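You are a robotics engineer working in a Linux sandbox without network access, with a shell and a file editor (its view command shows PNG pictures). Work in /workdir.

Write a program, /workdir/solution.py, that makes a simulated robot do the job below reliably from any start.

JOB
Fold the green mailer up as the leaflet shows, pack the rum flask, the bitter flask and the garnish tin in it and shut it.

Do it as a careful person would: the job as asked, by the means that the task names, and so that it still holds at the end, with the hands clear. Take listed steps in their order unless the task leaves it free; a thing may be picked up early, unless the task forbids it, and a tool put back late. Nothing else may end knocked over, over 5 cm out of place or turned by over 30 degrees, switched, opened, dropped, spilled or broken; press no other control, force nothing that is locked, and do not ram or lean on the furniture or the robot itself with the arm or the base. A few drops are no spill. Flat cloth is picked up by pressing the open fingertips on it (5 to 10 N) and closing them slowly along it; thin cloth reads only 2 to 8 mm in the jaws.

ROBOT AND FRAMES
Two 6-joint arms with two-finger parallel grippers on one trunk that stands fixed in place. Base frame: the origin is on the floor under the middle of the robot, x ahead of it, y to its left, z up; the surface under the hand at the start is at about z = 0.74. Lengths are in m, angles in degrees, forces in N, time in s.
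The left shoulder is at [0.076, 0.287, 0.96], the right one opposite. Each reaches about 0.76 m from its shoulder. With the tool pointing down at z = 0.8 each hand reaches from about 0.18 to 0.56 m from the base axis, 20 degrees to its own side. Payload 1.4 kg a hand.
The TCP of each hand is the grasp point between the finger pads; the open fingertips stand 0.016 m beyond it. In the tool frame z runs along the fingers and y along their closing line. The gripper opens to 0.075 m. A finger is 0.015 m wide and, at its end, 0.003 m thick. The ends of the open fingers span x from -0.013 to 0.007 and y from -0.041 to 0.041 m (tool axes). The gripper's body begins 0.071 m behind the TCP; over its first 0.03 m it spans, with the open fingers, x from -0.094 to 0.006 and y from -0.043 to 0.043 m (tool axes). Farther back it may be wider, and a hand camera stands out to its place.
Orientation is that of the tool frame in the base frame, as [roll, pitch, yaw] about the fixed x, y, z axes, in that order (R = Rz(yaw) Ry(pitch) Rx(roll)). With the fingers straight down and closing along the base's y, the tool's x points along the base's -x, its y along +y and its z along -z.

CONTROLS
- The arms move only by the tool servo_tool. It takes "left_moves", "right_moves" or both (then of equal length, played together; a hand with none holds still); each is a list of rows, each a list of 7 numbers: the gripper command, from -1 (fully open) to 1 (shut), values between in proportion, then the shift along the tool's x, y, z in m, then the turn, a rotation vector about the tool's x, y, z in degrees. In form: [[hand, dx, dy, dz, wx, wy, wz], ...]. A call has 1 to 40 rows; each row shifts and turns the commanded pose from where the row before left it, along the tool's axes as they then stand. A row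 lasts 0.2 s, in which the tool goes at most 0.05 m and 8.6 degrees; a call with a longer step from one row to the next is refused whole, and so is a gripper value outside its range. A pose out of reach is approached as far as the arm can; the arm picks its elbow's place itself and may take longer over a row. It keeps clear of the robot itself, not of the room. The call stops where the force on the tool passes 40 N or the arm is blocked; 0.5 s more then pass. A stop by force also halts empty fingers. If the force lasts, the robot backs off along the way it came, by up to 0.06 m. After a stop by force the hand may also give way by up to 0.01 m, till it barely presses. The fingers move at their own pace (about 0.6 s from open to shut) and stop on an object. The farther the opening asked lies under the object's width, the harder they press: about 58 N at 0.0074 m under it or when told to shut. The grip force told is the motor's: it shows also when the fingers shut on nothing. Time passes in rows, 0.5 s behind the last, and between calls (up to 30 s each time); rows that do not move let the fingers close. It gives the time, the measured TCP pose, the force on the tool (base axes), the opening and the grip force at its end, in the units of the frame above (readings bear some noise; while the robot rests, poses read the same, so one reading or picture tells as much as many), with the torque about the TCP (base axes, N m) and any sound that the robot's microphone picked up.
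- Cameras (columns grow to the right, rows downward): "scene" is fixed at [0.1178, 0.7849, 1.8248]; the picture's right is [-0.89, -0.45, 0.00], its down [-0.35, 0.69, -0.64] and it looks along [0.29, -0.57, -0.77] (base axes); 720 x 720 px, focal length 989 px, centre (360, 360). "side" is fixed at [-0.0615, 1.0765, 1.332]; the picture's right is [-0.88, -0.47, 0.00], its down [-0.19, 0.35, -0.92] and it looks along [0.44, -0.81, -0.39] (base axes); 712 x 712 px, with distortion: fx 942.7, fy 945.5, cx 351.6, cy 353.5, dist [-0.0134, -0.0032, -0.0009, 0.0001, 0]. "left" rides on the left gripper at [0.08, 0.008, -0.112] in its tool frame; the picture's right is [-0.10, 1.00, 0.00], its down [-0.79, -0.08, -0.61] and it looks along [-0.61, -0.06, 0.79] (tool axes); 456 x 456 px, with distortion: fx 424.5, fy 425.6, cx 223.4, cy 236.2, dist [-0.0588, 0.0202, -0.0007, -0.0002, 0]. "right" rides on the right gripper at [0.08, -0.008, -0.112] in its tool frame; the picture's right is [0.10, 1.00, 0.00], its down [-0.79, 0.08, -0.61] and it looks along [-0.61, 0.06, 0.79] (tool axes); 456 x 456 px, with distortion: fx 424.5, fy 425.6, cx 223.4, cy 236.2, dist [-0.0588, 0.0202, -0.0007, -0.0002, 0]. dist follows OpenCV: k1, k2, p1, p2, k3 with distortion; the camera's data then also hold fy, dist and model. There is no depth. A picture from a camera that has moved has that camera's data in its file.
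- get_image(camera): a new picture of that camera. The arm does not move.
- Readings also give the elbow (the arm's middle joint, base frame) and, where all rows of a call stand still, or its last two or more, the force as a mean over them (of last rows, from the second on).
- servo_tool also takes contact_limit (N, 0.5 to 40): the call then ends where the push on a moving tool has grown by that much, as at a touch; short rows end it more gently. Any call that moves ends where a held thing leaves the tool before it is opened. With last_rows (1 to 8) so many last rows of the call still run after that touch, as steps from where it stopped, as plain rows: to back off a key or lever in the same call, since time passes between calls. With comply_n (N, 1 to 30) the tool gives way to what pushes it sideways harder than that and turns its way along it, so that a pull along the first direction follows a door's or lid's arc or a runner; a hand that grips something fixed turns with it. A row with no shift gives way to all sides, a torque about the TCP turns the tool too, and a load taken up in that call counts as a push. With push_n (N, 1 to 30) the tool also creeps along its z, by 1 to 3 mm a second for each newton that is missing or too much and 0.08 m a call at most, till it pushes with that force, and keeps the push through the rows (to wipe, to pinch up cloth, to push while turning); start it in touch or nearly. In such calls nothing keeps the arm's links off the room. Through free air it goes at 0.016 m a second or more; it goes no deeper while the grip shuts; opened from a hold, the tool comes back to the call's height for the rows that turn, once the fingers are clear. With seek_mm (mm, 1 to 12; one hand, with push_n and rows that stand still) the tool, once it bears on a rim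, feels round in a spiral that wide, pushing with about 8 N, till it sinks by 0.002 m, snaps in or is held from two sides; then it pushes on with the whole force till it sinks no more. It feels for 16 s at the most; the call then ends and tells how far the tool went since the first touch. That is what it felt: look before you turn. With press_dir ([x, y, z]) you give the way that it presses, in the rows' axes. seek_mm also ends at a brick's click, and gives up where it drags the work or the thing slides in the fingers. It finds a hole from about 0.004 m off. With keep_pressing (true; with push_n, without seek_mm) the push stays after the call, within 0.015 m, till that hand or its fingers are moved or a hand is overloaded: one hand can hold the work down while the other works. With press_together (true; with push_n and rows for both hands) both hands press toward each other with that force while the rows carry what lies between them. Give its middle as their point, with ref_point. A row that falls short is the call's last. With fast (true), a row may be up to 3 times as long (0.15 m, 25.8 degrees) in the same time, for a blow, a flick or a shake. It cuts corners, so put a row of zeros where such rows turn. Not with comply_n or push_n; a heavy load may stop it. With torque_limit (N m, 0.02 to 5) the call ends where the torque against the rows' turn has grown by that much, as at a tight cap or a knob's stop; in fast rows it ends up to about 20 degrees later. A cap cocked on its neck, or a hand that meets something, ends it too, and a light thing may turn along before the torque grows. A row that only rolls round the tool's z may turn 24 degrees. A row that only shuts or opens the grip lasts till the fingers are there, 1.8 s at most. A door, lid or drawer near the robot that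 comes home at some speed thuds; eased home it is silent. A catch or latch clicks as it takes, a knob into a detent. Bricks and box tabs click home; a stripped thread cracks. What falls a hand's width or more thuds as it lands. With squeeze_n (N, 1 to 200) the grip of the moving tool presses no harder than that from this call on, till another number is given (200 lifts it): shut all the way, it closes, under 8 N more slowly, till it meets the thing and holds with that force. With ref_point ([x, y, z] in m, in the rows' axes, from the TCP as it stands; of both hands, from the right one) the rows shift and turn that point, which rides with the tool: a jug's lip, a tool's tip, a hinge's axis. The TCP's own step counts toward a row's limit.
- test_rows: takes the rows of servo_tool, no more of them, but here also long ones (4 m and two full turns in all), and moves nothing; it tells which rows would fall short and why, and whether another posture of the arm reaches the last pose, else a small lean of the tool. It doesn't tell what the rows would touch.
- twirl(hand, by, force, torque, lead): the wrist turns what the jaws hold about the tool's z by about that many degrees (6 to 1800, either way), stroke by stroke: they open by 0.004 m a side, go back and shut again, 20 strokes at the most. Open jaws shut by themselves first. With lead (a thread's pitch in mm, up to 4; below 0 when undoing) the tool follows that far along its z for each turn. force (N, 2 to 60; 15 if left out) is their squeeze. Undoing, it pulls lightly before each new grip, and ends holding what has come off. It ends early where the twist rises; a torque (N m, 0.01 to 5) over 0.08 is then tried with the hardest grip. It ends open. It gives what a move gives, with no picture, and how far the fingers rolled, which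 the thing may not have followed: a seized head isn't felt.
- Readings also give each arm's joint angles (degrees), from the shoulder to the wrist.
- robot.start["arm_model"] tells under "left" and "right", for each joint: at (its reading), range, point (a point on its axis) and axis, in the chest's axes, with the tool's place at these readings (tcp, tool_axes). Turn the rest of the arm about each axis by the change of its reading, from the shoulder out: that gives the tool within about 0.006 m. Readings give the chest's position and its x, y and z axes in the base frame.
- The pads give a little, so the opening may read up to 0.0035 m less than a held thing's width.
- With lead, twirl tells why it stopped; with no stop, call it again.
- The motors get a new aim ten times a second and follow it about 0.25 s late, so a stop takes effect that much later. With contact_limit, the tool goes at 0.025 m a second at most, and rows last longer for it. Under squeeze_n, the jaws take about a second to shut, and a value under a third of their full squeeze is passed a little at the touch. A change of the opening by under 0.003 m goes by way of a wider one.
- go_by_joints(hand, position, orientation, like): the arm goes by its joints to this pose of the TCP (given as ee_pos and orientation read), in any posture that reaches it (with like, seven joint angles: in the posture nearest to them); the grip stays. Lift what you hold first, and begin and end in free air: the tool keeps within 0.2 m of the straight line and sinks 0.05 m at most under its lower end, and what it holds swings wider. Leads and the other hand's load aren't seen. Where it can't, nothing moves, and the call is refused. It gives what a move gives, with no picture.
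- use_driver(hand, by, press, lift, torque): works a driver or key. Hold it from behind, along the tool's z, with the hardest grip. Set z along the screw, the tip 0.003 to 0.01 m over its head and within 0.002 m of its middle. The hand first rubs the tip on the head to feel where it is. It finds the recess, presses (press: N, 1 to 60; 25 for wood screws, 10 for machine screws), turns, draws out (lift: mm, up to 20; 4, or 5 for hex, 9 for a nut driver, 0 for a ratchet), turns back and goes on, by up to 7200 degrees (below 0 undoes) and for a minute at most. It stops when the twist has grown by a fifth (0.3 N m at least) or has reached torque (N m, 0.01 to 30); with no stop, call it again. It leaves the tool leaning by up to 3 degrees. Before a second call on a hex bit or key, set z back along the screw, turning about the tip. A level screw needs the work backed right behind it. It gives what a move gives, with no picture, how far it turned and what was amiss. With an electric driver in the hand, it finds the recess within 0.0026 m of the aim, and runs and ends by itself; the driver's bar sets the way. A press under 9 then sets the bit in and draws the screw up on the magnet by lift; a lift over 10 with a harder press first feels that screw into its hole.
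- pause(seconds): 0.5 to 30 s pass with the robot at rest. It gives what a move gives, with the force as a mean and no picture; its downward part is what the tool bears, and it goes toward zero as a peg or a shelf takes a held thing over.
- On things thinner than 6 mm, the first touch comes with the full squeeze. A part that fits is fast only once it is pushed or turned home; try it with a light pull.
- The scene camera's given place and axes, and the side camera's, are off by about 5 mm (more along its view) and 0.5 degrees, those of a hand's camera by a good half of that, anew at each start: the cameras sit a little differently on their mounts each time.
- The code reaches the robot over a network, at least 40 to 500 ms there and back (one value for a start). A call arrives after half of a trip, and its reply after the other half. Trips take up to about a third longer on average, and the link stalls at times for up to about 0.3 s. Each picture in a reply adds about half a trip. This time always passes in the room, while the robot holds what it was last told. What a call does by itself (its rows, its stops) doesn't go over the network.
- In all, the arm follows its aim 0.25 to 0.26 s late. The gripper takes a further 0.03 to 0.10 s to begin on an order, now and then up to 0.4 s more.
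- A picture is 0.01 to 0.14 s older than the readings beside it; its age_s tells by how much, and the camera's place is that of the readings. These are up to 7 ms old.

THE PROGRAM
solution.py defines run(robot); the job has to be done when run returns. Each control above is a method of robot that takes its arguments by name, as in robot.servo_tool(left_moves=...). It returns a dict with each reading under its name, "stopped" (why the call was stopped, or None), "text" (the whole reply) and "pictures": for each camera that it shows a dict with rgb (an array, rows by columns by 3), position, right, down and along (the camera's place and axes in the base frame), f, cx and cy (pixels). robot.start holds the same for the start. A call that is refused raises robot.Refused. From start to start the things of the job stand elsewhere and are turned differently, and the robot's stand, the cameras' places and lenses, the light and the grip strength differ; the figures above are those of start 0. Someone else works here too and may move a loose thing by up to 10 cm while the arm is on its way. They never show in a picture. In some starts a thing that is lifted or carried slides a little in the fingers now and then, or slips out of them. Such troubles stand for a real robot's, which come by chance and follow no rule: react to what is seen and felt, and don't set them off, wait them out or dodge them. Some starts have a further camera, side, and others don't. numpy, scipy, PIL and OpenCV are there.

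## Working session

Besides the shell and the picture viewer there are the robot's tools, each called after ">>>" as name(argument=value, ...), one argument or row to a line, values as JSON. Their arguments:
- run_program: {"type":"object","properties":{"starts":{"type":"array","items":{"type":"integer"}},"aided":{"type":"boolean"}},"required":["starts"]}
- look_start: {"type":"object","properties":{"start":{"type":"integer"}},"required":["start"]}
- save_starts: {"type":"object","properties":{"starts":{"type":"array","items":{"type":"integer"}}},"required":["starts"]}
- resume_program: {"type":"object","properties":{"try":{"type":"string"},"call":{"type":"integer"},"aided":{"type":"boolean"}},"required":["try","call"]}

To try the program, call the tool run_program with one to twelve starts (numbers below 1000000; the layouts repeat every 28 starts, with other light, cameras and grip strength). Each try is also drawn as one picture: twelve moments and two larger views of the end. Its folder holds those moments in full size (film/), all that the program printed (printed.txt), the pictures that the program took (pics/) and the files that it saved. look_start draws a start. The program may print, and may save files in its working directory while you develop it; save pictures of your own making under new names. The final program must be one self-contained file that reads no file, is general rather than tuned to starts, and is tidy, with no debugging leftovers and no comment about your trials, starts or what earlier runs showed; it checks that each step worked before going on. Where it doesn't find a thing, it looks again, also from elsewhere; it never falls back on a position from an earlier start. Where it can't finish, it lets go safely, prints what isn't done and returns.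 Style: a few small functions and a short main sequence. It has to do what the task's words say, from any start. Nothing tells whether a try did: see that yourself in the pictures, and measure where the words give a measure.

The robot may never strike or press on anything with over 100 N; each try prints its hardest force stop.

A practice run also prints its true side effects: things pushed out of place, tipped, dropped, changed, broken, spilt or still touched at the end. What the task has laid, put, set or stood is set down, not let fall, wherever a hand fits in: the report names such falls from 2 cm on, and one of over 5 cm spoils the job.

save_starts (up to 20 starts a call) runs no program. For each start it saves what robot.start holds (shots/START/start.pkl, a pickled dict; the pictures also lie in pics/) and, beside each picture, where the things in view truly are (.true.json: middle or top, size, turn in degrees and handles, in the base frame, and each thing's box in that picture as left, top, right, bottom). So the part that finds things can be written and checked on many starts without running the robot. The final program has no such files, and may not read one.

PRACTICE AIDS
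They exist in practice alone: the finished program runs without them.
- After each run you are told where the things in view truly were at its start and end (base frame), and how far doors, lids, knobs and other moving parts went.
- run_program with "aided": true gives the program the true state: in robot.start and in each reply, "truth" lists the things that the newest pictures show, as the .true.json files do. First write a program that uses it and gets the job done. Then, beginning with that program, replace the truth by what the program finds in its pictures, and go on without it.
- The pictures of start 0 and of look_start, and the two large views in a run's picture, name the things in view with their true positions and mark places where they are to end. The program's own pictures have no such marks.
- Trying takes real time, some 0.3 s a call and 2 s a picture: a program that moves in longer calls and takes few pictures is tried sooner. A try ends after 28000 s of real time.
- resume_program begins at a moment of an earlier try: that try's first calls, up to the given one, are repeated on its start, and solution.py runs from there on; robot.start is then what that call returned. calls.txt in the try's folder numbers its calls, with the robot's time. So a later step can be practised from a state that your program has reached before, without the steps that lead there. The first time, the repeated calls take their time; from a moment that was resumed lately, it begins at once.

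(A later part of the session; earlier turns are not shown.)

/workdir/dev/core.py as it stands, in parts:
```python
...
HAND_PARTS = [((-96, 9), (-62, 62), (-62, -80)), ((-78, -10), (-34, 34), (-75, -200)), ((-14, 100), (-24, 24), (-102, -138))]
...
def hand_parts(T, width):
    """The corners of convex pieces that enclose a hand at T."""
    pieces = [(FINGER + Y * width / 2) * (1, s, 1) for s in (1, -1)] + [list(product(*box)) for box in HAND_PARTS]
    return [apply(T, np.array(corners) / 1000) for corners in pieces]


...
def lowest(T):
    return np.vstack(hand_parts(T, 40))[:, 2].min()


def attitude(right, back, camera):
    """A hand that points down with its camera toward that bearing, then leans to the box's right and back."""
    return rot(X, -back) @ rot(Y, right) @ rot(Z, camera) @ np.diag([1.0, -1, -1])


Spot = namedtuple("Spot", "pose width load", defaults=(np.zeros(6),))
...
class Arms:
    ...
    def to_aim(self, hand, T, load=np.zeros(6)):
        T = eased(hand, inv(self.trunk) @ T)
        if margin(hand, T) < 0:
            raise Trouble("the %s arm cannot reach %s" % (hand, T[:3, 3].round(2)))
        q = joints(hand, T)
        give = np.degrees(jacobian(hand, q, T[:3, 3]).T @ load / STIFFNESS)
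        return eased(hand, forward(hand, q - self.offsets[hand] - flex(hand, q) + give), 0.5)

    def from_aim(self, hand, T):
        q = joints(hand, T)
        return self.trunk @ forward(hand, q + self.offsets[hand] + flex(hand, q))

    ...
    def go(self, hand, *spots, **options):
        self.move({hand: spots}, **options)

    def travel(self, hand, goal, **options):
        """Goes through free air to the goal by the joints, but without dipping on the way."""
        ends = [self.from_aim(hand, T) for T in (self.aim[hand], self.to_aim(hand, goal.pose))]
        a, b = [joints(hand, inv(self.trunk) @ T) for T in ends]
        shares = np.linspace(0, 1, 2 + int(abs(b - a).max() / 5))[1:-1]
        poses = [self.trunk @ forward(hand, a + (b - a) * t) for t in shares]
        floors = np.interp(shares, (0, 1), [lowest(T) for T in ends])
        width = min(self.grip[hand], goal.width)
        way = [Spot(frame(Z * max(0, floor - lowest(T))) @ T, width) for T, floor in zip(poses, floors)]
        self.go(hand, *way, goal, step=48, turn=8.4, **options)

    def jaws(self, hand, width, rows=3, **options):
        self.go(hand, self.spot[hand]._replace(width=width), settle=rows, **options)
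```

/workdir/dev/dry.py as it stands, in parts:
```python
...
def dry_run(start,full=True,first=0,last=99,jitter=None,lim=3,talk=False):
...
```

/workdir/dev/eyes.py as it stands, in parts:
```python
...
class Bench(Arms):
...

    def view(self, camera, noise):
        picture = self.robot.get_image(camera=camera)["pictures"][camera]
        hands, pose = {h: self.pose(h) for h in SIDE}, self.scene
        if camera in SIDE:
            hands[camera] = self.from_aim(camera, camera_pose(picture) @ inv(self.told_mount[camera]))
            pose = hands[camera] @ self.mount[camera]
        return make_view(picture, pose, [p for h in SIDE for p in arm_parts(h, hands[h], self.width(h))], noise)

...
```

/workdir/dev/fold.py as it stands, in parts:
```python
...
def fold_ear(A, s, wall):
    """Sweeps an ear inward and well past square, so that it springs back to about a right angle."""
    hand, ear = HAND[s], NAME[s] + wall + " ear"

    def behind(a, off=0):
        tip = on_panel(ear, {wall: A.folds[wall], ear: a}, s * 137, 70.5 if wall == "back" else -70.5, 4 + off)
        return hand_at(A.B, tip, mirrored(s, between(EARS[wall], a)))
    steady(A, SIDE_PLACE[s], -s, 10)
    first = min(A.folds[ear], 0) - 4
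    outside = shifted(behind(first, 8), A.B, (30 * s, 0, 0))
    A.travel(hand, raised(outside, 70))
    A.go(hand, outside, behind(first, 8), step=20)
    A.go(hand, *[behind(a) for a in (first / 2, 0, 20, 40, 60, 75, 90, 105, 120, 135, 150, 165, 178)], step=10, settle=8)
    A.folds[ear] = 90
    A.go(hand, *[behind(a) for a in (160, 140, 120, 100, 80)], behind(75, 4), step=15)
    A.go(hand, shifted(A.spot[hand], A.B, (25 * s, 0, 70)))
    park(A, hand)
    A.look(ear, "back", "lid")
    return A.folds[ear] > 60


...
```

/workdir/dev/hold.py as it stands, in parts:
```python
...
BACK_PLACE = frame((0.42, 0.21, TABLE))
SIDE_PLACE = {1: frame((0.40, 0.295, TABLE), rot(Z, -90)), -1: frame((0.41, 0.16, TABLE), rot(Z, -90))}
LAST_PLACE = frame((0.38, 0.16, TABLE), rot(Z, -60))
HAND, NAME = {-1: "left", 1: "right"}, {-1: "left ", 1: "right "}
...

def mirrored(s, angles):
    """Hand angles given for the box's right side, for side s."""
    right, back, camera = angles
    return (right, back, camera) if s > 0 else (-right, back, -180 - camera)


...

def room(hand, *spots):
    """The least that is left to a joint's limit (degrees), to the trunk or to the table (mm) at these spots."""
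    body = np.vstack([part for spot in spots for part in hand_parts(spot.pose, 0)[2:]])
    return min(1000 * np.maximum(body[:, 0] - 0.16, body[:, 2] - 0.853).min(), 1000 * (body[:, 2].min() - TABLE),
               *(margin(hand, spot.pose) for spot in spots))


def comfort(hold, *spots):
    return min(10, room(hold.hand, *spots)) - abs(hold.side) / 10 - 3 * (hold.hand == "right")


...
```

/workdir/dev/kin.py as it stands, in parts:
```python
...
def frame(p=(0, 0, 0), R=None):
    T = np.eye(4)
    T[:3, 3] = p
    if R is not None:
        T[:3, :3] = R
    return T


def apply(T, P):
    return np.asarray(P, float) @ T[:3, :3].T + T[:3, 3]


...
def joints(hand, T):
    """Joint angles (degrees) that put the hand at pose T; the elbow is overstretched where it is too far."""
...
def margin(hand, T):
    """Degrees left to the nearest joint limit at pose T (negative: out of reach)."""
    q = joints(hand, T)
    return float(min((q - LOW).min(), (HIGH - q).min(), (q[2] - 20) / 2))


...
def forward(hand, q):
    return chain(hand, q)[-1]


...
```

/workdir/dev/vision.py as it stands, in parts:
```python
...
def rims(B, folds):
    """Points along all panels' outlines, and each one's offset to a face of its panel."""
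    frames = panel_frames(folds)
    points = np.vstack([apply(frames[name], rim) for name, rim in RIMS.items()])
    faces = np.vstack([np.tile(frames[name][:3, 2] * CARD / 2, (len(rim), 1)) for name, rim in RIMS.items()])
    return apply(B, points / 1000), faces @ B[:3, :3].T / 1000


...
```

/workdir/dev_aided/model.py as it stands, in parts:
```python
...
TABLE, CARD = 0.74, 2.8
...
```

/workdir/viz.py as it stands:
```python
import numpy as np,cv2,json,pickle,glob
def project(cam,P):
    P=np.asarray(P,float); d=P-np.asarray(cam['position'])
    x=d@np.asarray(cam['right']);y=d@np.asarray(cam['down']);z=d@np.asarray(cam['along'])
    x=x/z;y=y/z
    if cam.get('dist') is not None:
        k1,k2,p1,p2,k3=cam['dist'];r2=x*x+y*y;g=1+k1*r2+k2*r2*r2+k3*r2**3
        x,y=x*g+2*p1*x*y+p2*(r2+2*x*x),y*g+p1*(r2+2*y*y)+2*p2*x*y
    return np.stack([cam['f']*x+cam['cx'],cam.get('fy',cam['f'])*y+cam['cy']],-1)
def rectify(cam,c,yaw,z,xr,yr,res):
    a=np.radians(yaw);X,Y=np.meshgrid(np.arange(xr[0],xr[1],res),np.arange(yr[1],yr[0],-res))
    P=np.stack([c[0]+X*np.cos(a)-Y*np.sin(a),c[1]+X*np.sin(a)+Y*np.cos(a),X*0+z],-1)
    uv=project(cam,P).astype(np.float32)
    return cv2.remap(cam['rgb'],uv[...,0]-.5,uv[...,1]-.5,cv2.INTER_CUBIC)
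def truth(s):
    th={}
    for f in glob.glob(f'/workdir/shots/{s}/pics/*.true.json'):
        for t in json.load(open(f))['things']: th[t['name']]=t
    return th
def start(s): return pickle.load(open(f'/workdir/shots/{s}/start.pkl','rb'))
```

```bash
cd /workdir; cat dev/kin.py dev/model.py dev/vision.py dev/goods.py dev/dry.py dev/srch.py
```

```text
import cv2
import numpy as np
from numpy.linalg import inv, norm
from scipy.spatial.transform import Rotation

SIDE = {"left": 1.0, "right": -1.0}
LOW = np.array([-148, -88, 2, -88, 2, -118.0])
HIGH = np.array([173, 118, 175, 88, 178, 118.0])


def unit(v):
    v = np.asarray(v, float)
    return v / np.linalg.norm(v)


def rot(axis, deg):
    return cv2.Rodrigues(unit(axis) * np.radians(deg))[0]


def frame(p=(0, 0, 0), R=None):
    T = np.eye(4)
    T[:3, 3] = p
    if R is not None:
        T[:3, :3] = R
    return T


def apply(T, P):
    return np.asarray(P, float) @ T[:3, :3].T + T[:3, 3]


def axes(z, x):
    z = unit(z)
    x = unit(np.asarray(x, float) - z * np.dot(z, x))
    return np.column_stack([x, np.cross(z, x), z])


def nudge(x):
    """A small motion from a turn (degrees) and a shift (mm)."""
    return frame(x[3:6] / 1000, cv2.Rodrigues(np.radians(x[:3]))[0])


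def turn_of(R):
    return np.degrees(cv2.Rodrigues(np.ascontiguousarray(R))[0].ravel())


X, Y, Z = np.eye(3)


def joints(hand, T):
    """Joint angles (degrees) that put the hand at pose T; the elbow is overstretched where it is too far."""
    s = SIDE[hand]
    R = T[:3, :3]
    w = T[:3, 3] - R @ [0.044, 0, 0.1663] - [0.06, 0.3 * s, 0.96]
    q1 = np.arctan2(w[1], w[0])
    R = rot(Z, -np.degrees(q1)) @ R
    z = R[:, 2]
    q5 = np.arcsin(np.clip(z[1], -1, 1))
    pitch = np.arctan2(-z[0], -z[2])
    r = np.hypot(w[0], w[1]) - 0.02 + 0.074 * np.sin(pitch)
    h = w[2] + 0.074 * np.cos(pitch)
    a, b, d = 0.264, np.hypot(0.245, 0.06), np.hypot(r, h)
    over, d = max(0.0, d - a - b + 1e-6), np.clip(d, 0.05, a + b - 1e-6)
    q2 = np.arctan2(r, h) - np.arccos((a * a + d * d - b * b) / (2 * a * d))
    q3 = np.pi - np.arccos((a * a + b * b - d * d) / (2 * a * b)) + np.arctan2(0.06, 0.245) - 10 * over
    q4 = pitch - q2 - q3 + np.pi
    M = (rot(Y, np.degrees(pitch)) @ rot(X, np.degrees(q5))).T @ R
    q6 = np.arctan2(-M[1, 0], -M[0, 0])
    q = np.degrees([-s * q1, q2, q3, q4, s * q5, s * q6])
    q[4] += 90
    return q


def margin(hand, T):
    """Degrees left to the nearest joint limit at pose T (negative: out of reach)."""
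    q = joints(hand, T)
    return float(min((q - LOW).min(), (HIGH - q).min(), (q[2] - 20) / 2))


def chain(hand, q):
    """Frames of the six joints and of the TCP at joint angles q."""
    s = SIDE[hand]
    steps = [((0.06, 0.3 * s, 0.96), Z, -s * q[0]), ((0.02, 0, 0), Y, q[1]), ((0, 0, 0.264), Y, q[2] - 90),
             ((0.245, 0, 0.06), Y, q[3] - 90), ((0, 0, -0.074), X, s * (q[4] - 90)), ((0, 0, 0), Z, s * q[5])]
    T, out = np.eye(4), []
    for p, a, deg in steps:
        T = T @ frame(p, rot(a, deg))
        out.append(T)
    return out + [T @ frame((-0.044, 0, -0.1663), np.diag([-1.0, 1, -1]))]


def forward(hand, q):
    return chain(hand, q)[-1]


def jacobian(hand, q, point):
    """How a point of the hand (base frame) moves and turns with each joint, per radian."""
    s = SIDE[hand]
    columns = []
    for F, axis in zip(chain(hand, q), (-s * Z, Y, Y, Y, s * X, s * Z)):
        a = F[:3, :3] @ axis
        columns.append(np.r_[np.cross(a, point - F[:3, 3]), a])
    return np.array(columns).T


def flex(hand, q):
    """Degrees by which the hand's weight bends each joint beyond its reading."""
    return jacobian(hand, q, apply(chain(hand, q)[5], (0, 0, -0.038)))[2] * [0, -1.0, -0.8, -7.7, -13.4, 0]


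def gap(A, B):
    """The turn (degrees) and shift (mm) from frame A to frame B, in A's axes."""
    D = inv(A) @ B
    return np.r_[turn_of(D[:3, :3]), D[:3, 3] * 1000]
import numpy as np
from kin import *
TABLE, CARD = 0.74, 2.8


def make_panels():
    """name: (parent, point on the crease, outward direction, outline), in mm on the flat blank."""
    both = lambda half: half + [(-x, y) for x, y in half[::-1]]
    panels = {"base": (None, None, None, both([(98.2, -56.5), (98.2, 56.5)])),
              "front": ("base", (0, -56.5), -Y, both([(3, -109), (8, -112), (11, -119.4), (95, -119.4), (95, -56.5)])),
              "back": ("base", (0, 56.5), Y, both([(95, 56.5), (95, 119.5)])),
              "lid": ("back", (0, 119.5), Y, both([(87.2, 119.5), (87.2, 229.2)])),
              "flap": ("lid", (0, 229.2), Y,
                       both([(82.6, 229.2), (82.6, 265), (80, 274), (76.5, 279.4), (70.5, 283.6), (62, 285.8)]))}
    ear = [(95, 59.3), (147.8, 62.5), (147.8, 101.8), (123, 115.7), (95, 117.3)]
    wing = [(87.2, 122), (100.5, 125.1), (110.5, 130.9), (120.5, 139.6), (130.5, 151.6), (141.4, 168.5),
            (141.4, 203.8), (87.2, 222.8)]
    strip = lambda a, b, c, d: [(a, -c), (b, -d), (b, d), (a, c)]
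    for s, side in ((-1, "left "), (1, "right ")):
        for name, parent, x, outline in (("front ear", "front", 95, [(a, -b) for a, b in ear]),
                                         ("back ear", "back", 95, ear), ("wing", "lid", 87.2, wing),
                                         ("outer", "base", 98.2, strip(98.2, 161.3, 57.7, 57.7)),
                                         ("top", side + "outer", 161.3, strip(161.3, 168, 53.9, 53.9)),
                                         ("inner", side + "top", 168, strip(168, 229.6, 53.8, 50.8))):
            panels[side + name] = (parent, (s * x, 0), s * X, [(s * a, b) for a, b in outline])
    return panels


PANELS = make_panels()


def panel_frames(folds):
    """For each panel, the motion (mm) from its place on the flat blank to its place at these fold angles."""
    frames = {"base": frame((0, 0, CARD / 2))}
    for name, (parent, point, out, _) in PANELS.items():
        if parent:
            R, p = rot(np.cross(out, Z), folds.get(name, 0.0)), np.array([*point, 0])
            frames[name] = frames[parent] @ frame(p - R @ p, R)
    return frames
from scipy.optimize import least_squares
from core import *

View = namedtuple("View", "rgb green clear K pose noise")


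def dense(outline, spacing=4.0):
    corners = np.c_[outline, np.zeros(len(outline))]
    return np.vstack([np.linspace(a, b, 1 + int(np.linalg.norm(b - a) / spacing), endpoint=False)
                      for a, b in zip(corners, np.roll(corners, -1, 0))])


RIMS = {name: dense(panel[3]) for name, panel in PANELS.items()}
CUTS = np.cumsum([len(rim) for rim in RIMS.values()])[:-1]


def camera_pose(picture):
    return frame(picture["position"], axes(picture["along"], picture["right"]))


def project(K, pose, points):
    p = (points - pose[:3, 3]) @ pose[:3, :3]
    return np.clip(p[:, :2] / np.maximum(p[:, 2:], 0.01) @ K[:2, :2] + K[:2, 2], -8000, 8000)


def make_view(picture, pose, parts, noise):
    """An undistorted picture, with how green each pixel is and where no part of the robot hides the table."""
    K = np.array([[picture["f"], 0, picture["cx"] - 0.5], [0, picture.get("fy") or picture["f"], picture["cy"] - 0.5], Z])
    dist = np.zeros(5) if picture.get("dist") is None else np.array(picture["dist"], float)
    rgb = cv2.undistort(np.ascontiguousarray(picture["rgb"], np.uint8), K, dist)
    clear = cv2.undistort(np.full(rgb.shape[:2], 255, np.uint8), K, dist) // 255
    for part in parts:
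        if ((part - pose[:3, 3]) @ pose[:3, 2]).min() > 0.02:
            cv2.fillConvexPoly(clear, cv2.convexHull(project(K, pose, part).astype(np.int32)), 0)
    clear = cv2.erode(clear, np.ones((7, 7), np.uint8), borderValue=0)
    colour = np.log(cv2.GaussianBlur(rgb.astype(np.float32), (0, 0), 0.7) + 6)
    return View(rgb, np.clip((colour[..., 1] - colour[..., 0] - 0.08) / 0.14, 0, 1), clear, K, pose, noise)


def rims(B, folds):
    """Points along all panels' outlines, and each one's offset to a face of its panel."""
    frames = panel_frames(folds)
    points = np.vstack([apply(frames[name], rim) for name, rim in RIMS.items()])
    faces = np.vstack([np.tile(frames[name][:3, 2] * CARD / 2, (len(rim), 1)) for name, rim in RIMS.items()])
    return apply(B, points / 1000), faces @ B[:3, :3].T / 1000


def drawn(shape, pixels):
    mask = np.zeros(shape, np.uint8)
    for outline in np.split(pixels, CUTS):
        cv2.fillPoly(mask, [np.round(outline * 8).astype(np.int32)], 1, shift=3)
    return mask.astype(np.float32)


def cover(views, B, folds):
    """The area (cm2, as the cameras face it) of green within the mailer's silhouette, less that of anything else."""
    points = rims(B, folds)[0]
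    return sum((drawn(v.green.shape, project(v.K, v.pose, points)) * (2 * v.green - 1) * v.clear).sum()
               * (100 * norm(v.pose[:3, 3] - B[:3, 3]) / v.K[0, 0]) ** 2 for v in views)


def edge_gaps(view, pixels, reach):
    """The outline points on the mailer's silhouette, their outward normals, and how far out the green really ends."""
    tangent = np.vstack([np.roll(p, -1, 0) - np.roll(p, 1, 0) for p in np.split(pixels, CUTS)])
    normal = tangent[:, ::-1] * (1, -1) / (np.linalg.norm(tangent, axis=1, keepdims=True) + 1e-9)
    mask = drawn(view.green.shape, pixels)

    def sample(image, steps):
        spots = (pixels[:, None] + normal[:, None] * steps[:, None]).astype(np.float32)
        return cv2.remap(image, spots, None, cv2.INTER_LINEAR)
    outward = sample(cv2.morphologyEx(mask, cv2.MORPH_CLOSE, np.ones((7, 7))), np.array([-2.0, 2.0])) @ (1, -1)
    steps = np.arange(-reach, reach + 1.0)
    clear = sample(view.clear.astype(np.float32), steps) > 0.99
    used = np.flatnonzero((abs(outward) > 0.9) & clear[:, reach - 3:reach + 4].all(1))
    gaps = (sample(view.green - mask, steps) * clear).sum(1) + 0.5
    return used, (normal * np.sign(outward)[:, None])[used], gaps[used]


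Fit = namedtuple("Fit", "B folds poses spread share count information")


def fit(views, B, folds, slack, reaches):
    """Moves the mailer, its folds and the cameras till its silhouette lies on the green's edge in all views.

    slack is how far off each may be: {"place": mm, "yaw": degrees, fold: degrees}."""
    names = [name for name in slack if name in PANELS]
    n = 3 + len(names)
    prior = np.r_[[slack["place"]] * 2, slack["yaw"], [slack[name] for name in names],
                  np.ravel([[v.noise[0]] * 3 + [v.noise[1]] * 3 + [0.5] for v in views])]
    mailer = lambda x: (B @ nudge(np.array([0, 0, x[2], x[0], x[1], 0])),
                        {**folds, **{name: folds[name] + d for name, d in zip(names, x[3:])}})

    def pixels(view, shape, y):
        (points, faces), pose = shape, view.pose @ nudge(y)
        near = np.sign(((view.pose[:3, 3] - points) * faces).sum(1, keepdims=True))
        return project(view.K, pose, points + near * faces)
    x = np.zeros(len(prior))
    for reach in reaches:
        shape, shapes = rims(*mailer(x)), [rims(*mailer(x + d)) for d in np.eye(len(x))[:n] * 0.01]
        information, pull, errors = np.diag(prior ** -2.0), -x / prior ** 2, []
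        for i, view in enumerate(views):
            own = np.arange(7) + n + 7 * i
            now = pixels(view, shape, x[own])
            used, normal, gaps = edge_gaps(view, now, reach)
            moved = [pixels(view, s, x[own]) for s in shapes] + [pixels(view, shape, x[own] + d) for d in np.eye(7)[:6] * 0.01]
            J = np.zeros((len(used), len(x)))
            J[:, np.r_[:n, own]] = np.array([((p - now)[used] * normal).sum(1) * 100 for p in moved] + [np.ones(len(used))]).T
            error = gaps - x[own[6]]
            weight = 1 / (1 + (3 * error / reach) ** 2) ** (2 if reach < 6 else 1) / max(4.0, reach)
            information, pull = information + J.T * weight @ J, pull + J.T * weight @ error
            errors += list(abs(error))
        x = x + np.linalg.solve(information, pull)
    spread = dict(zip(["x", "y", "yaw"] + names, np.sqrt(np.diag(np.linalg.inv(information)))))
    poses = [view.pose @ nudge(y) for view, y in zip(views, x[n:].reshape(-1, 7))]
    return Fit(*mailer(x), poses, spread, np.mean(np.array(errors + [9]) < 1.5), len(errors), information[n:n + 6, n:n + 6])


def top_view(view, image, centre, half, cell):
    """The image laid out on the level plane through centre: rows run along y, columns along x, `half` cells each way."""
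    x, y = np.meshgrid(*[np.arange(-half, half + 1) * cell] * 2)
    pixels = project(view.K, view.pose, centre + np.c_[x.ravel(), y.ravel(), np.zeros(x.size)])
    return cv2.remap(image, pixels.reshape(*x.shape, 2).astype(np.float32), None, cv2.INTER_LINEAR)


def search(view, B, folds, turn, half=130, cell=0.005):
    """Where on the table, within `turn` degrees of B, the mailer's silhouette covers the green best."""
    seen = top_view(view, (2 * view.green - 1) * view.clear, B[:3, 3], half, cell)
    eye, found = view.pose[:3, 3], []
    for yaw in np.arange(-turn, turn + 1, 4):
        turned = B @ frame(R=rot(Z, yaw))
        rays = rims(turned, folds)[0] - eye
        shadow = eye + rays * (TABLE - eye[2]) / rays[:, 2:]
        score = cv2.filter2D(seen, -1, drawn((161, 161), (shadow - B[:3, 3])[:, :2] / cell + 80), borderType=cv2.BORDER_CONSTANT)
        _, best, _, spot = cv2.minMaxLoc(score)
        found.append((best, frame([*(np.array(spot) - half) * cell, 0]) @ turned))
    return max(found, key=lambda f: f[0])[1]
from vision import *

BOARD, WOOD = 0.75, (185, 145, 90)
Good = namedtuple("Good", "width cap place likeness parts")
BODY, LABEL = ((-20, 20), (-33, 33), (2, 19)), ((-15, 15), (-18, 18), (20, 20))
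GOODS = {"rum flask": Good(42, 20, -55, 0.35, [((70, 27, 10), BODY), ((34, 36, 32), LABEL)]),
         "bitter flask": Good(42, 20, 55, 0.6, [((172, 34, 14), BODY), ((46, 58, 36), LABEL)]),
         "garnish tin": Good(48, 0, 0, 0.6, [((205, 168, 24), ((-23, 23), (-42, 42), (1, 18)))])}


def tones(rgb):
    """Brightness, redness and yellowness, on scales that a change of light only shifts."""
    return np.log(np.float32(rgb) + 12) @ np.float32([(0, 2, 0), (0.5, -2, 1.2), (0, 0, -1.2)])


def corners(box):
    return np.array(list(product(*box))) / 1000


def match(view, good, I, reach, cell, yaws):
    """How well (1 at best) and where the good's likeness fits the view, within reach of I and at these turns."""
    top, eye, n, half = I[:3, 3] + 0.02 * Z, view.pose[:3, 3], int(0.064 / cell), int(reach / cell)
    seen, clear = (top_view(view, image, top, half + n, cell) for image in (tones(view.rgb), view.clear))
    seen = (seen - np.median(seen[clear >= clear.max()], axis=0)) * clear[..., None]
    found = []
    for yaw in yaws:
        turned, likeness = I @ frame(R=rot(Z, yaw)), np.full((2 * n + 1, 2 * n + 1, 3), WOOD, np.uint8)
        for colour, box in good.parts:
            rays = apply(turned, corners(box)) - eye
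            shadow = (eye + rays * (top[2] - eye[2]) / rays[:, 2:] - top)[:, :2] / cell + n
            cv2.fillConvexPoly(likeness, cv2.convexHull(np.int32(np.round(shadow * 8))), colour, shift=3)
        around = cv2.dilate(np.float32((likeness != WOOD).any(2)), np.ones((3, 3)), iterations=round(0.008 / cell))
        likeness = cv2.GaussianBlur(tones(likeness) - tones(WOOD), (0, 0), 0.7)
        misfit = cv2.matchTemplate((seen ** 2).sum(2), around, cv2.TM_CCORR) - 2 * cv2.matchTemplate(seen, likeness, cv2.TM_CCORR)
        _, best, _, spot = cv2.minMaxLoc(-misfit / (likeness ** 2).sum())
        found.append((best, frame([*(np.array(spot) - half) * cell, 0]) @ turned))
    return max(found, key=lambda f: f[0])


def yellowness(view, I):
    """How yellow the view is where a flask at I would have its cap."""
    points = apply(I, corners((range(-6, 7, 3), range(41, 54, 3), (14,))))
    pixels = np.float32(project(view.K, view.pose, points))[None]
    return cv2.remap(tones(view.rgb)[..., 2], pixels, None, cv2.INTER_LINEAR).mean()


def spot_good(view, good, near, reach):
    """The frame of the good's body, +y toward any cap, on the level of `near` and within reach of it; or None."""
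    I = match(view, good, frame(near), reach, 0.004, range(0, 180, 15))[1]
    I = match(view, good, I, 0.012, 0.002, range(-16, 17, 4))[1]
    score, I = match(view, good, I, 0.004, 0.001, range(-3, 4))
    print('spot', good.place, round(score, 2), I[:3, 3].round(3), round(yellowness(view, I) - yellowness(view, I @ frame(R=rot(Z, 180))), 2))  #D
    return max(I, I @ frame(R=rot(Z, 180)), key=lambda F: yellowness(view, F)) if score > good.likeness else None
"""Kinematic stand-in: python3 dev/dry.py starts... ; reports the least slack per source line."""
import sys;sys.path[:0]=['/workdir/dev','/workdir']
from srch import *
import shape,viz,eyes,hold,fold,pack as packm,main,aid
from main import *
def cloud_of(name,I): w=GOODS[name].width/2000;return apply(middle(name,I),box((-w,w),(-.044,.044),(0,.02),.005))
class Dry:
    class Refused(Exception): pass
    def __init__(s,start=26,full=True,lim=3):
        st=viz.start(start);t=viz.truth(start);m=t['green mailer'];s.B0=frame([*m['centre'][:2],.74],rot(Z,m['yaw']));s.lim=lim
        s.items={n:frame((*t[n]['centre'][:2],.75),rot(Z,t[n]['yaw']))@frame(-Y*GOODS[n].cap/2000) for n in GOODS if n in t}
        s.T={h:frame(st[h+'_ee_pos'],Rotation.from_euler('xyz',st[h+'_orientation'],degrees=True).as_matrix()) for h in SIDE};s.w={'left':75,'right':75}
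        s.t,s.worst,s.n,s.full,s.out,s.held=0,{},0,full,{},0;s.start=s.reply()|{'pictures':st['pictures']}
    def reply(s):
        r={'stopped':None,'text':'click','clock':s.t}
        for h in SIDE: r.update({h+'_ee_pos':s.T[h][:3,3],h+'_orientation':Rotation.from_matrix(s.T[h][:3,:3]).as_euler('xyz',degrees=True),h+'_gripper_width':max(s.w[h],2.5,s.held*(h=='right'))/1000,h+'_finger_force':0,h+'_wrist_force':np.zeros(3)})
        return r
    def low(s,k,v): s.worst[k]=min(s.worst.get(k,1e9),v)
    def pause(s,seconds): s.t+=seconds;return s.reply()
    def servo_tool(s,left_moves=None,right_moves=None,**o):
        M={h:m for h,m in(('left',left_moves),('right',right_moves)) if m};n=len(list(M.values())[0]);s.t+=n*.2+.6;s.n+=1;s.worst={}
        f=sys._getframe();travel=False
        while f: travel|=f.f_code.co_name=='travel';f=f.f_back
        W=aid.where();full=s.full==2 or s.full and(travel or W.split(':')[0] in('pinch','let_go','stow'))
        Bi=np.linalg.inv(s.A.B);F=panel_frames(s.A.folds);trees={k:cKDTree(apply(F[k],PP[k]),balanced_tree=False,compact_nodes=False) for k in PANELS} if full else {}
        G=[cloud_of(k,I) for k,I in s.items.items() if k not in s.A.packed];G=cKDTree(np.vstack(G)) if G and W.split(':')[0] not in('fetch','pull') and not s.held else None
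        for i in range(n):
            for h,m in M.items():
                r=m[i];s.T[h]=s.T[h]@frame(r[1:4],Rotation.from_rotvec(r[4:],degrees=True).as_matrix());s.w[h]=(1-r[0])*37.5
                assert norm(r[1:4])<=.05 and norm(r[4:])<=8.6
                s.low(h[0]+'joint',margin(h,s.T[h])+2.6)
            if i%2==0 or i==n-1:
                C={h:cloud(h,s.A.from_aim(h,s.T[h]),s.w[h]) for h in SIDE};P={h:np.vstack(list(C[h].values())) for h in SIDE}
                s.low('hands',cKDTree(P['left'],balanced_tree=False,compact_nodes=False).query(P['right'],distance_upper_bound=.05)[0].min()*1000-15)
                for h in M:
                    s.low(h[0]+'trunk',trunk(np.vstack([apply(s.T[h],shape.BODY[h]),links(h,joints(h,s.T[h]))[:330]]))-20)
                    b=apply(Bi,np.vstack([v for k,v in C[h].items() if k not in('tip','fing') or travel]))*1000;s.low(h[0]+'table',b[:,2].min()-3)
                    if G: s.low(h[0]+'goods',G.query(P[h],distance_upper_bound=.03)[0].min()*1000-8)
                    s.low(h[0]+'far',(.69-P[h][:,0].max())*1000 if h=='left' else 99)
                    for k,t in trees.items(): s.low(h[0]+'/'+aid.short(k),t.query(b,distance_upper_bound=20)[0].min()-4)
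        s.low('ease',5-s.ease);s.ease=0
        bad=' '.join('%s:%.0f'%kv for kv in s.worst.items() if kv[1]<s.lim)
        if bad: s.out.setdefault(W+('T' if travel else ''),[]).append(bad)
        return s.reply()
def dry_run(start,full=True,first=0,last=99,jitter=None,lim=3,talk=False):
    R=Dry(start,full,lim);A=R.A=Bench(R);A.B=R.B0;to=A.to_aim;notes=[]
    def to2(h,T,load=None):
        U=to(h,T);R.ease=max(getattr(R,'ease',0),norm(gap(T,A.from_aim(h,U))[:3]));return U
    A.to_aim=to2
    A.look=lambda *a:None
    def loc(A,names): A.goods={n:R.items[n] for n in names if n in R.items};A.packed+=[n for n in names if n not in R.items and len(names)<3]
    packm.locate=loc
    def closely(A,name): R.held=GOODS[name].width-1;return A.goods[name]
    packm.look_closely=closely
    def stow2(A,name): stow(A,name);R.held=0
    def pull2(A,name):
        pull(A,name);I=middle(name,R.items[name]);d=(apply(A.spot['right'].pose,TIP)-I[:3,3])*(1,1,0);u=I[:3,0]*np.sign(I[:3,0]@(I[:3,3]-SHOULDER));d=u*(d@u-(GOODS[name].width/2+10)/1000);R.items[name]=frame(d)@R.items[name];notes.append('pull %s %.0f'%(name[0],norm(d)*1000))
    def pinch2(A,h,f): notes.append('%s%d/%d/%d'%(h.hand[0],h.x,h.side,h.camera)) if abs(h.x)<40 else 0;pinch(A,h,f)
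    def let2(A):
        let_go(A)
        if jitter is not None and any(np.allclose(A.B,G) for G in(BACK_PLACE,LAST_PLACE,*SIDE_PLACE.values())): A.B=A.B@nudge(np.array([0,0,jitter[2],jitter[0],jitter[1],0.]))
    packm.stow,packm.pull,hold.pinch,hold.let_go=stow2,pull2,pinch2,let2
    park(A,'right');park(A,'left');R.out={};loc(A,GOODS)
    try:
        for job in JOBS[2:last]:
            if job[1] is packm.pack: A.packed+=[n for n in GOODS if n not in R.items]
            ok=job[1](A,*job[2:])
            if not ok: notes.append('NOT OK '+job[0])
    except Trouble as e: notes.append('TROUBLE %s %s'%(job[0],e))
    return R,notes
if __name__=='__main__':
    seen=set()
    for s in map(int,sys.argv[1:]):
        R,notes=dry_run(s);print('==',s,R.n,'calls %.0f s'%R.t,*notes)
        for k,v in R.out.items():
            if (k,str(v)) not in seen: print('  ',k,' | '.join(v))
            seen.add((k,str(v)))
from chk import *
from core import *
import itertools
def box_at(x,y,yaw=-90): return frame((x,y,TABLE),rot(Z,yaw))
def _pts(poly,s=2.5):
    poly=np.array(poly,float);lo,hi=poly.min(0),poly.max(0)
    g=np.stack(np.meshgrid(np.arange(lo[0],hi[0],s),np.arange(lo[1],hi[1],s)),-1).reshape(-1,2);g=np.c_[g,0*g[:,0]]
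    e=np.vstack([a+(b-a)*np.linspace(0,1,int(np.linalg.norm(b-a)/1.5)+2)[:,None] for a,b in zip(poly,np.roll(poly,-1,0))])
    return np.vstack([g[pdist(g,poly)<-1.39],np.c_[e,0*e[:,0]]])
PP={n:_pts(p[3]) for n,p in PANELS.items()}
def tree(folds,names):
    F=panel_frames(folds);return cKDTree(np.vstack([apply(F[n],PP[n]) for n in names]),balanced_tree=False,compact_nodes=False)
def rate(h,Bs,tip,ang,w,finger,trees,others,touch,items=False):
    """least slack (mm / deg) of one pose, with its name"""
    out=[]
    for B in Bs:
        T=hand_at(B,tip,ang,w,finger).pose;m=margin(h,T);out.append((m,'joint'))
        if m<0: return (m-60,'joint')
        L=links(h,joints(h,T));out.append((trunk(np.vstack([apply(T,BODY[h]),L[:330]])),'trunk'))
    T=hand_at(np.eye(4),tip,ang,w,finger).pose;f=fingers(w/1000);d=16-f[:,2]*1000
    f=apply(T,f)*1000;b=apply(T,BODY[h])*1000;L=apply(np.linalg.inv(B),L)*1000;allp=np.vstack([b,L])
    out.append((allp[:,2].min()-5,'table'));out.append(((f[:,2]+12-d*.25)[d>8].min(),'ftable'))
    if items: 
        k=allp[:,0]>items
        if k.any(): out.append((allp[k,2].min()-32,'items'))
    if min(out)[0]<0: return (min(out)[0]-30,min(out)[1])
    out.append((trees[0].query(allp,distance_upper_bound=30)[0].min()-4,'body'))
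    if trees[1] is not None: out.append((trees[1].query(f,distance_upper_bound=30)[0].min()*1.5,'finger'))
    for Fi,poly,sg in trees[2]:
        p=apply(Fi,f);k=(pdist(p*[1,1,0],poly)<-1.39)&(d>touch)
        if k.any(): out.append(((-sg*p[k,2]-1.4)[:].min()*2+8,'touch'))
    if others is not None: out.append((others.query(np.vstack([allp,f]),distance_upper_bound=50)[0].min()-12,'hand'))
    return min(out)
def prep(h,Bs,wp,other):
    names=list(PANELS);t=wp.get('on',[]);fo=wp['folds']
    trees=[tree(fo,names),tree(fo,[n for n in names if n not in t and n not in wp.get('skip',[])]),[(np.linalg.inv(panel_frames(fo)[n]),PANELS[n][3],wp.get('sign',1)) for n in t]]
    o=wp.get('other',other)
    if o is not None:
        B=Bs[-1];o=cKDTree(apply(np.linalg.inv(B),np.vstack(list(cloud(OTHER[h],hand_at(B,*o).pose,o[2] if len(o)>2 else 0).values())))*1000)
    return trees,o
def check(h,Bs,wps,angs,other=None,touch=8,items=False):
    for wp,a in zip(wps,angs):
        trees,o=prep(h,Bs,wp,other);r=rate(h,Bs,wp['tip'],a,wp.get('w',0),wp.get('finger'),trees,o,touch,items)
        print('  ',np.round(wp['tip']),a,'%.0f %s'%r,[joints(h,hand_at(B,wp['tip'],a,wp.get('w',0),wp.get('finger')).pose).round().astype(int).tolist() if r[1]=='joint' and r[0]>-149 else '' for B in Bs])
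def search(h,Bs,wps,rights,backs,cams,other=None,touch=8,items=False,cap=14,smooth=.02):
    G=np.array(list(itertools.product(rights,backs,cams)),float);Rq=Rotation.from_matrix([attitude(*g) for g in G]).as_quat()
    D=np.degrees(2*np.arccos(np.clip(abs(Rq@Rq.T),0,1)));C=smooth*D+(D/30)**2*smooth*30;cost=None;back=[]
    for wp in wps:
        trees,o=prep(h,Bs,wp,other)
        s=np.array([rate(h,Bs,wp['tip'],g,wp.get('w',0),wp.get('finger'),trees,o,touch,items)[0] for g in G])
        c=(np.maximum(cap-s,0)/5)**2
        if cost is None: cost=c
        else: M=cost[:,None]+C;back.append(M.argmin(0));cost=M.min(0)+c
    k=[cost.argmin()]
    for b in back[::-1]: k.append(b[k[-1]])
    angs=[tuple(int(v) for v in G[i]) for i in k[::-1]];check(h,Bs,wps,angs,other,touch,items);return angs
```

```bash
cd /workdir; cat dev/lay2.py; cat > /tmp/g.py <<'E'
import sys;sys.path[:0]=['/workdir/dev','/workdir']
import viz,numpy as np
for s in range(28):
    t=viz.truth(s);o=[]
    for n in('rum flask','bitter flask','garnish tin'):
        if n in t: o.append('%s(%.2f %.2f %4.0f)'%(n[0],*t[n]['centre'][:2],t[n]['yaw']))
    m=t['green mailer'];print(s,'M(%.2f %.2f %4.0f)'%(*m['centre'][:2],m['yaw']),*o,[ (k,np.round(v['centre'][:2],2).tolist()) for k,v in t.items() if 'mailer' not in k and 'flask' not in k and 'tin' not in k])
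E
python3 /tmp/g.py
```

```text
from vt import *
def blank(s): m=viz.truth(s)['green mailer'];return frame([*m['centre'][:2],.74],rot(Z,m['yaw']))
def board(s):
    t=viz.truth(s);P=np.array([t[n]['centre'] for n in('rum flask','bitter flask','garnish tin') if n in t]);d=unit([*(P[-1]-P[0])[:2],0])
    c=t['goods board']['centre'] if 'goods board' in t else t['bitter flask']['centre'];return frame([*c[:2],.74],np.column_stack([d,np.cross(Z,d),Z]))
if __name__=='__main__':
  ims=[]
  for s in range(28):
    d=viz.start(s);p=d['pictures']['scene'];v=make_view(p,camera_pose(p),[],None);c=np.array([.45,.1,.74]);cell=.004;H=130
    im=top_view(v,v.rgb[...,::-1].copy(),c,H,cell);px=lambda P:np.round((np.array(P)[:,:2]-c[:2])/cell+H).astype(np.int32)
    B=blank(s);G=frame((.42,.21,.74));w=gap(B,G)[2]
    for t in np.linspace(0,1,7)[1:]:
        C=frame(B[:3,3]+(G-B)[:3,3]*t,rot(Z,w*t)@B[:3,:3]);P=rims(C,{'front':90})[0];m=drawn(im.shape[:2],(P[:,:2]-c[:2])/cell+H).astype(np.uint8)
        cv2.drawContours(im,cv2.findContours(m,cv2.RETR_EXTERNAL,cv2.CHAIN_APPROX_NONE)[0],-1,(255,0,0) if t<1 else (0,0,255),1)
    cv2.polylines(im,[px(apply(board(s),[(.145,.06,0),(-.145,.06,0),(-.145,-.06,0),(.145,-.06,0)]))],True,(255,255,255),1)
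    for x in(.163,.7): cv2.polylines(im,[px([(x,-.4),(x,.6)])],False,(0,255,255),1)
    im=np.ascontiguousarray(im.transpose(1,0,2)[::-1,::-1][30:-30]);cv2.putText(im,str(s),(3,15),0,.5,(255,255,255),2);ims.append(im)
  sheet(ims,7)
0 M(0.44 0.19 -125) r(0.50 -0.17    4) b(0.59 -0.17    0) g(0.68 -0.16    7) [('goods board', [0.59, -0.16])]
1 M(0.44 0.29  -46) r(0.41 -0.09  -15) b(0.49 -0.12  -19) g(0.58 -0.14  -12) []
2 M(0.46 -0.02  -11) r(0.38 -0.22  -26) b(0.47 -0.26  -30) g(0.55 -0.30  -23) [('goods board', [0.47, -0.26])]
3 M(0.35 0.12  -96) r(0.45 -0.36  114) b(0.41 -0.28  110) g(0.37 -0.19  117) [('goods board', [0.41, -0.28])]
4 M(0.48 0.12  -76) r(0.52 -0.40   73) b(0.54 -0.32   69) g(0.57 -0.23   76) []
5 M(0.35 0.17  -86) r(0.52 -0.37  149) b(0.44 -0.32  145) g(0.36 -0.27  152) [('goods board', [0.44, -0.32])]
6 M(0.40 -0.02  -69) r(0.34 -0.35  -26) b(0.42 -0.39  -30) g(0.51 -0.43  -23) [('goods board', [0.42, -0.39])]
7 M(0.34 0.25  -80) r(0.51 -0.30  100) b(0.50 -0.21   96) g(0.48 -0.12  103) []
8 M(0.47 0.05  117) r(0.66 -0.30  165) b(0.57 -0.27  161) g(0.48 -0.25  168) []
9 M(0.44 0.15 -111) r(0.47 -0.21   28) b(0.55 -0.16   24) g(0.63 -0.12   31) [('goods board', [0.55, -0.16])]
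10 M(0.38 0.12  -52) r(0.67 -0.28 -171) b(0.58 -0.29 -175) g(0.48 -0.30 -168) []
11 M(0.46 0.04  -74) r(0.53 -0.25  -66) b(0.56 -0.34  -70) g(0.60 -0.42  -63) []
12 M(0.47 0.17  -60) r(0.46 -0.30  105) b(0.44 -0.21  101) g(0.41 -0.12  108) [('goods board', [0.44, -0.21])]
13 M(0.53 0.27   45) r(0.52 -0.19   81) b(0.53 -0.10   77) g(0.54 -0.01   84) []
14 M(0.47 0.19 -130) r(0.39 -0.24    8) b(0.48 -0.23    4) g(0.57 -0.21   11) []
15 M(0.46 0.29   -4) r(0.57 -0.02 -128) b(0.51 -0.09 -132) g(0.46 -0.16 -125) []
16 M(0.40 0.13 -111) r(0.44 -0.24  -28) b(0.52 -0.28  -32) g(0.60 -0.32  -25) []
17 M(0.39 0.06 -110) r(0.63 -0.25  165) b(0.54 -0.23  161) g(0.45 -0.20  168) [('goods board', [0.54, -0.23])]
18 M(0.51 0.28  147) r(0.48 -0.06  -79) b(0.50 -0.15  -83) g(0.52 -0.24  -76) [('goods board', [0.5, -0.15])]
19 M(0.48 0.24 -112) r(0.75 -0.11  179) b(0.66 -0.11  175) g(0.57 -0.11 -178) [('goods board', [0.66, -0.11])]
20 M(0.46 0.16  -22) r(0.48 -0.38  123) b(0.43 -0.30  119) g(0.38 -0.22  126) [('goods board', [0.43, -0.3])]
21 M(0.47 0.10 -113) r(0.67 -0.26  176) b(0.58 -0.25  172) g(0.49 -0.24  179) [('goods board', [0.58, -0.25])]
22 M(0.42 0.21 -105) r(0.67 -0.19  180) b(0.57 -0.19  176) g(0.48 -0.19 -177) []
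23 M(0.43 0.26  -86) r(0.40 -0.16   20) b(0.48 -0.13   16) g(0.57 -0.10   23) []
24 M(0.45 0.12  -84) r(0.37 -0.41   82) b(0.38 -0.32   78) g(0.40 -0.23   85) [('goods board', [0.38, -0.32])]
25 M(0.51 0.13   20) r(0.55 -0.32   60) b(0.60 -0.24   56) g(0.64 -0.16   63) []
26 M(0.43 0.07  -97) r(0.60 -0.36  101) b(0.58 -0.27   97) g(0.57 -0.18  104) []
27 M(0.56 0.23  140) r(0.69 -0.12 -145) b(0.62 -0.17 -149) g(0.54 -0.23 -142) []
```

```bash
cd /workdir; cat > /tmp/sw.py <<'E'
import sys;sys.path[:0]=['/workdir/dev','/workdir']
from dry import *
for a in sys.argv[1:]:
    x,y,w=map(float,a.split(','));SIDE_PLACE[1]=frame((x,y,TABLE),rot(Z,w))
    R,notes=dry_run(26,full=False,last=10);print('==',a,*notes)
    for k,v in R.out.items(): print('  ',k,' | '.join(v))
E
(python3 /tmp/sw.py .40,.25,-90 .41,.25,-90 .41,.235,-90 > /tmp/a.txt & python3 /tmp/sw.py .40,.25,-85 .40,.295,-95 .40,.295,-100 > /tmp/b.txt; wait); cat /tmp/a.txt /tmp/b.txt
```

```text
== .40,.25,-90 l-35/0/180 l-35/0/180
   raise_back:59 ltable:1
   raise_back:60 ltable:1
   overbend_back:103 ease:-2
   fold_ear:121T ease:2
   fold_ear:122 ease:-1 | rtrunk:-5
== .41,.25,-90 l-35/0/180 l-35/0/180
   raise_back:59 ltable:1
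   raise_back:60 ltable:1
   overbend_back:103 ease:-4
   fold_ear:121T ease:1
   fold_ear:122 ease:-2
== .41,.235,-90 l-35/0/180 l-35/0/180
   raise_back:59 ltable:1
   raise_back:60 ltable:1
   overbend_back:103 ease:-2
   fold_ear:121T ease:2
   fold_ear:122 ease:-1
== .40,.25,-85 l-35/0/180 l-35/0/180
   raise_back:59 ltable:1
   raise_back:60 ltable:1
   reach_behind_lid:85<overbend_back:97 ease:-2
   overbend_back:98 ease:-2
   overbend_back:99 ease:-1
   overbend_back:100 ease:1
   overbend_back:103 ease:-8
   fold_ear:121T ease:-7
   fold_ear:122 ease:-10
   fold_ear:123 ease:-4
   reach_behind_lid:84<stand_back:136T ease:2
   reach_behind_lid:85<stand_back:136 ease:-1
   stand_back:137 ease:-1
   stand_back:139 ease:-1
== .40,.295,-95 l-35/0/180 l-35/0/180
   raise_back:59 ltable:1
   raise_back:60 ltable:1
   overbend_back:103 ease:-4
   pinch:94T ease:1
   pinch:98 ease:1
   pinch:99 ease:1
   pinch:100 ease:1
   pinch:103 ease:1
   fold_ear:122 ease:2 | rtrunk:-17
   fold_ear:123 rtrunk:-7
   roll_side:157 ease:-1
   roll_side:164 ease:2
   latch:177 ease:-2
   latch:178 ease:-2
   latch:179 ease:-2
   latch:180 ease:-2
   latch:183 ease:-1
== .40,.295,-100 l-35/0/180 l-35/0/180
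   raise_back:59 ltable:1
   raise_back:60 ltable:1
   overbend_back:95T ease:1
   pinch:94T ease:-5
   pinch:98 ease:-5
   pinch:99 ease:-5
   pinch:100 ease:-5
   pinch:103 ease:-5
   pinch:104 ease:-1
   pinch:108 ease:-2
   fold_ear:123 hands:3 | rtrunk:-16
   fold_ear:122 rtrunk:-23
   roll_side:157 ease:-7
   roll_side:159 ease:-2
   roll_side:164 ease:1
   latch:177 ease:-4
   latch:178 ease:-4
   latch:179 ease:-4
   latch:180 ease:-4
   latch:183 ease:-4
```

```bash
cd /workdir; python3 - <<'E'
import re
c=open('dev/core.py').read()
i=c.index('    def travel(self');j=c.index('    def jaws(self')
c=c[:i]+c[j:]
c=c.replace('''def attitude(right''','''def clearance(T, points):
    """Millimetres between the hand at T and the nearest of the points."""
    hull = np.sort(HAND_PARTS + [((-10, 8), (-45, 45), (-20, 18)), ((-91, 8), (-60, 60), (-66, -20))])
    p = apply(inv(T), points)[:, None] * 1000
    return norm(np.maximum(np.maximum(hull[..., 0] - p, p - hull[..., 1]), 0), axis=2).min()


def room(hand, *spots):
    """The least that is left to a joint's limit (degrees), to the trunk or to the table (mm) at these spots."""
    body = np.vstack([part for spot in spots for part in hand_parts(spot.pose, 0)[2:]])
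    return min(1000 * np.maximum(body[:, 0] - 0.16, body[:, 2] - 0.853).min(), 1000 * (body[:, 2].min() - TABLE),
               *(margin(hand, spot.pose) for spot in spots))


def attitude(right''')
open('dev/core.py','w').write(c)
h=open('dev/hold.py').read()
i=h.index('def room(');j=h.index('def comfort(')
h=h[:i]+h[j:]
h=h.replace('SIDE_PLACE = {1: frame((0.40, 0.295, TABLE), rot(Z, -90)), -1: frame((0.41, 0.16, TABLE), rot(Z, -90))}\n','')
h=h.replace('''def mirrored(''','''def side_place(A, s):
    """Where side s is worked on: as near to that side's arm as the goods leave room for its hand."""
    free = lambda y: all(norm(I[:2, 3] - (0.45, y - 0.33)) > 0.085 for I in A.goods.values())
    return frame((0.41, next(filter(free, (0.24, 0.26, 0.28)), 0.3) if s > 0 else 0.16, TABLE), rot(Z, -90))


def mirrored(''')
open('dev/hold.py','w').write(h)
f=open('dev/fold.py').read()
f=f.replace('SIDE_PLACE[1]','side_place(A, 1)').replace('SIDE_PLACE[s]','side_place(A, s)')
open('dev/fold.py','w').write(f)
e=open('dev/eyes.py').read()
e=e.replace('''    def view(self, camera''','''    def travel(self, hand, goal, **options):
        """Goes through free air to the goal by the joints, without dipping, and in a bow where the mailer is in the way."""
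        ends = [self.from_aim(hand, T) for T in (self.aim[hand], self.to_aim(hand, goal.pose))]
        a, b = [joints(hand, inv(self.trunk) @ T) for T in ends]
        shares = np.linspace(0, 1, 2 + int(abs(b - a).max() / 5))[1:-1]
        poses = [self.trunk @ forward(hand, a + (b - a) * t) for t in shares]
        floors = np.interp(shares, (0, 1), [lowest(T) for T in ends])
        outline, width = rims(self.B, self.folds)[0][::3], min(self.grip[hand], goal.width)

        def way(bow):
            return [Spot(frame(Z * max(0, floor - lowest(T)) + np.multiply(bow, np.sin(np.pi * t))) @ T, width)
                    for T, floor, t in zip(poses, floors, shares)]

        def risk(bow):
            return 300 * norm(bow) + sum(max(0, 25 - clearance(s.pose, outline), 12 - 3 * room(hand, s)) ** 2 for s in way(bow))
        bow = min(product((0, -0.03, -0.06, -0.1), (0,), (0, 0.04, 0.08)), key=risk)
        self.go(hand, *way(bow), goal, step=48, turn=8.4, **options)

    def view(self, camera''')
open('dev/eyes.py','w').write(e)
d=open('dev/dry.py').read()
d=d.replace('*SIDE_PLACE.values())','side_place(A,1),side_place(A,-1))')
open('dev/dry.py','w').write(d)
E
(python3 dev/dry.py 26 1 > /tmp/a.txt & python3 dev/dry.py 13 15 > /tmp/b.txt; wait); cat /tmp/a.txt /tmp/b.txt
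```

```text
== 26 314 calls 723 s l-35/0/180 l-35/0/180 l-35/0/180
   raise_back:59 ltable:1
   raise_back:60 ltable:1
   overbend_back:103 ease:-2
   fold_ear:121T ease:1 | ease:-5
   fold_ear:122 ease:-2 | ease:-4
   fold_ear:123 ease:2
   reach_behind_lid:84<stand_back:136T ease:-20
   reach_behind_lid:85<stand_back:136 ease:-14
   stand_back:137 ease:-5
   stand_back:139 ease:-7
   stand_back:140 ease:-17
   fold_wing:203 ease:-2
   crease_flap:227 ease:-1
== 1 313 calls 708 s l-35/0/180 l-35/0/180 l-35/0/180
   reach_behind_lid:85<overbend_back:97 ease:-4
   overbend_back:98 ease:-4
   overbend_back:99 ease:-7
   overbend_back:100 ease:-5
   overbend_back:103 ease:-14
   fold_ear:121T ease:-5 | ease:-5
   fold_ear:122 ease:-11 | ease:-4
   fold_ear:123 ease:-4 | ease:2
   reach_behind_lid:85<stand_back:136 ease:-2 | ease:-14
   stand_back:137 ease:-1 | ease:-5
   stand_back:139 ease:-2 | ease:-7
   roll_side:156 rgoods:-2
   roll_side:164 ease:1
   latch:177 ease:-4
   latch:178 ease:-4
   latch:179 ease:-4
   latch:180 ease:-4
   latch:183 ease:-1
== 13 313 calls 718 s l-35/-10/180 l-35/0/180 l-35/0/180
   raise_back:59 ltable:1
   raise_back:60 ltable:1
   overbend_back:103 ease:-2
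   fold_ear:121T ease:1 | ease:-5
   fold_ear:122 rgoods:-7 ease:-2 | ease:-4
   fold_ear:123 rgoods:-6 | ease:2
   roll_side:156 rgoods:-2
   roll_side:158 rgoods:-2
   reach_behind_lid:84<stand_back:136T ease:-20
   reach_behind_lid:85<stand_back:136 ease:-14
   stand_back:137 ease:-5
   stand_back:139 ease:-7
   stand_back:140 ease:-17
   fold_wing:203 ease:-2
   crease_flap:227 ease:-1
== 15 313 calls 723 s l-35/0/180 l-35/0/180 l-35/0/180
   reach_behind_lid:85<overbend_back:97 ease:-4
   overbend_back:98 ease:-4
   overbend_back:99 ease:-7
   overbend_back:100 ease:-5
   overbend_back:103 ease:-14
   fold_ear:121T ease:-5 | ease:-5
   fold_ear:122 ease:-11 | ease:-4
   fold_ear:123 ease:-4 | ease:2
   reach_behind_lid:85<stand_back:136 ease:-2 | ease:-14
   stand_back:137 ease:-1 | ease:-5
   stand_back:139 ease:-2 | ease:-7
   roll_side:164 ease:1
   latch:177 ease:-4
   latch:178 ease:-4
   latch:179 ease:-4
   latch:180 ease:-4
   latch:183 ease:-1
```

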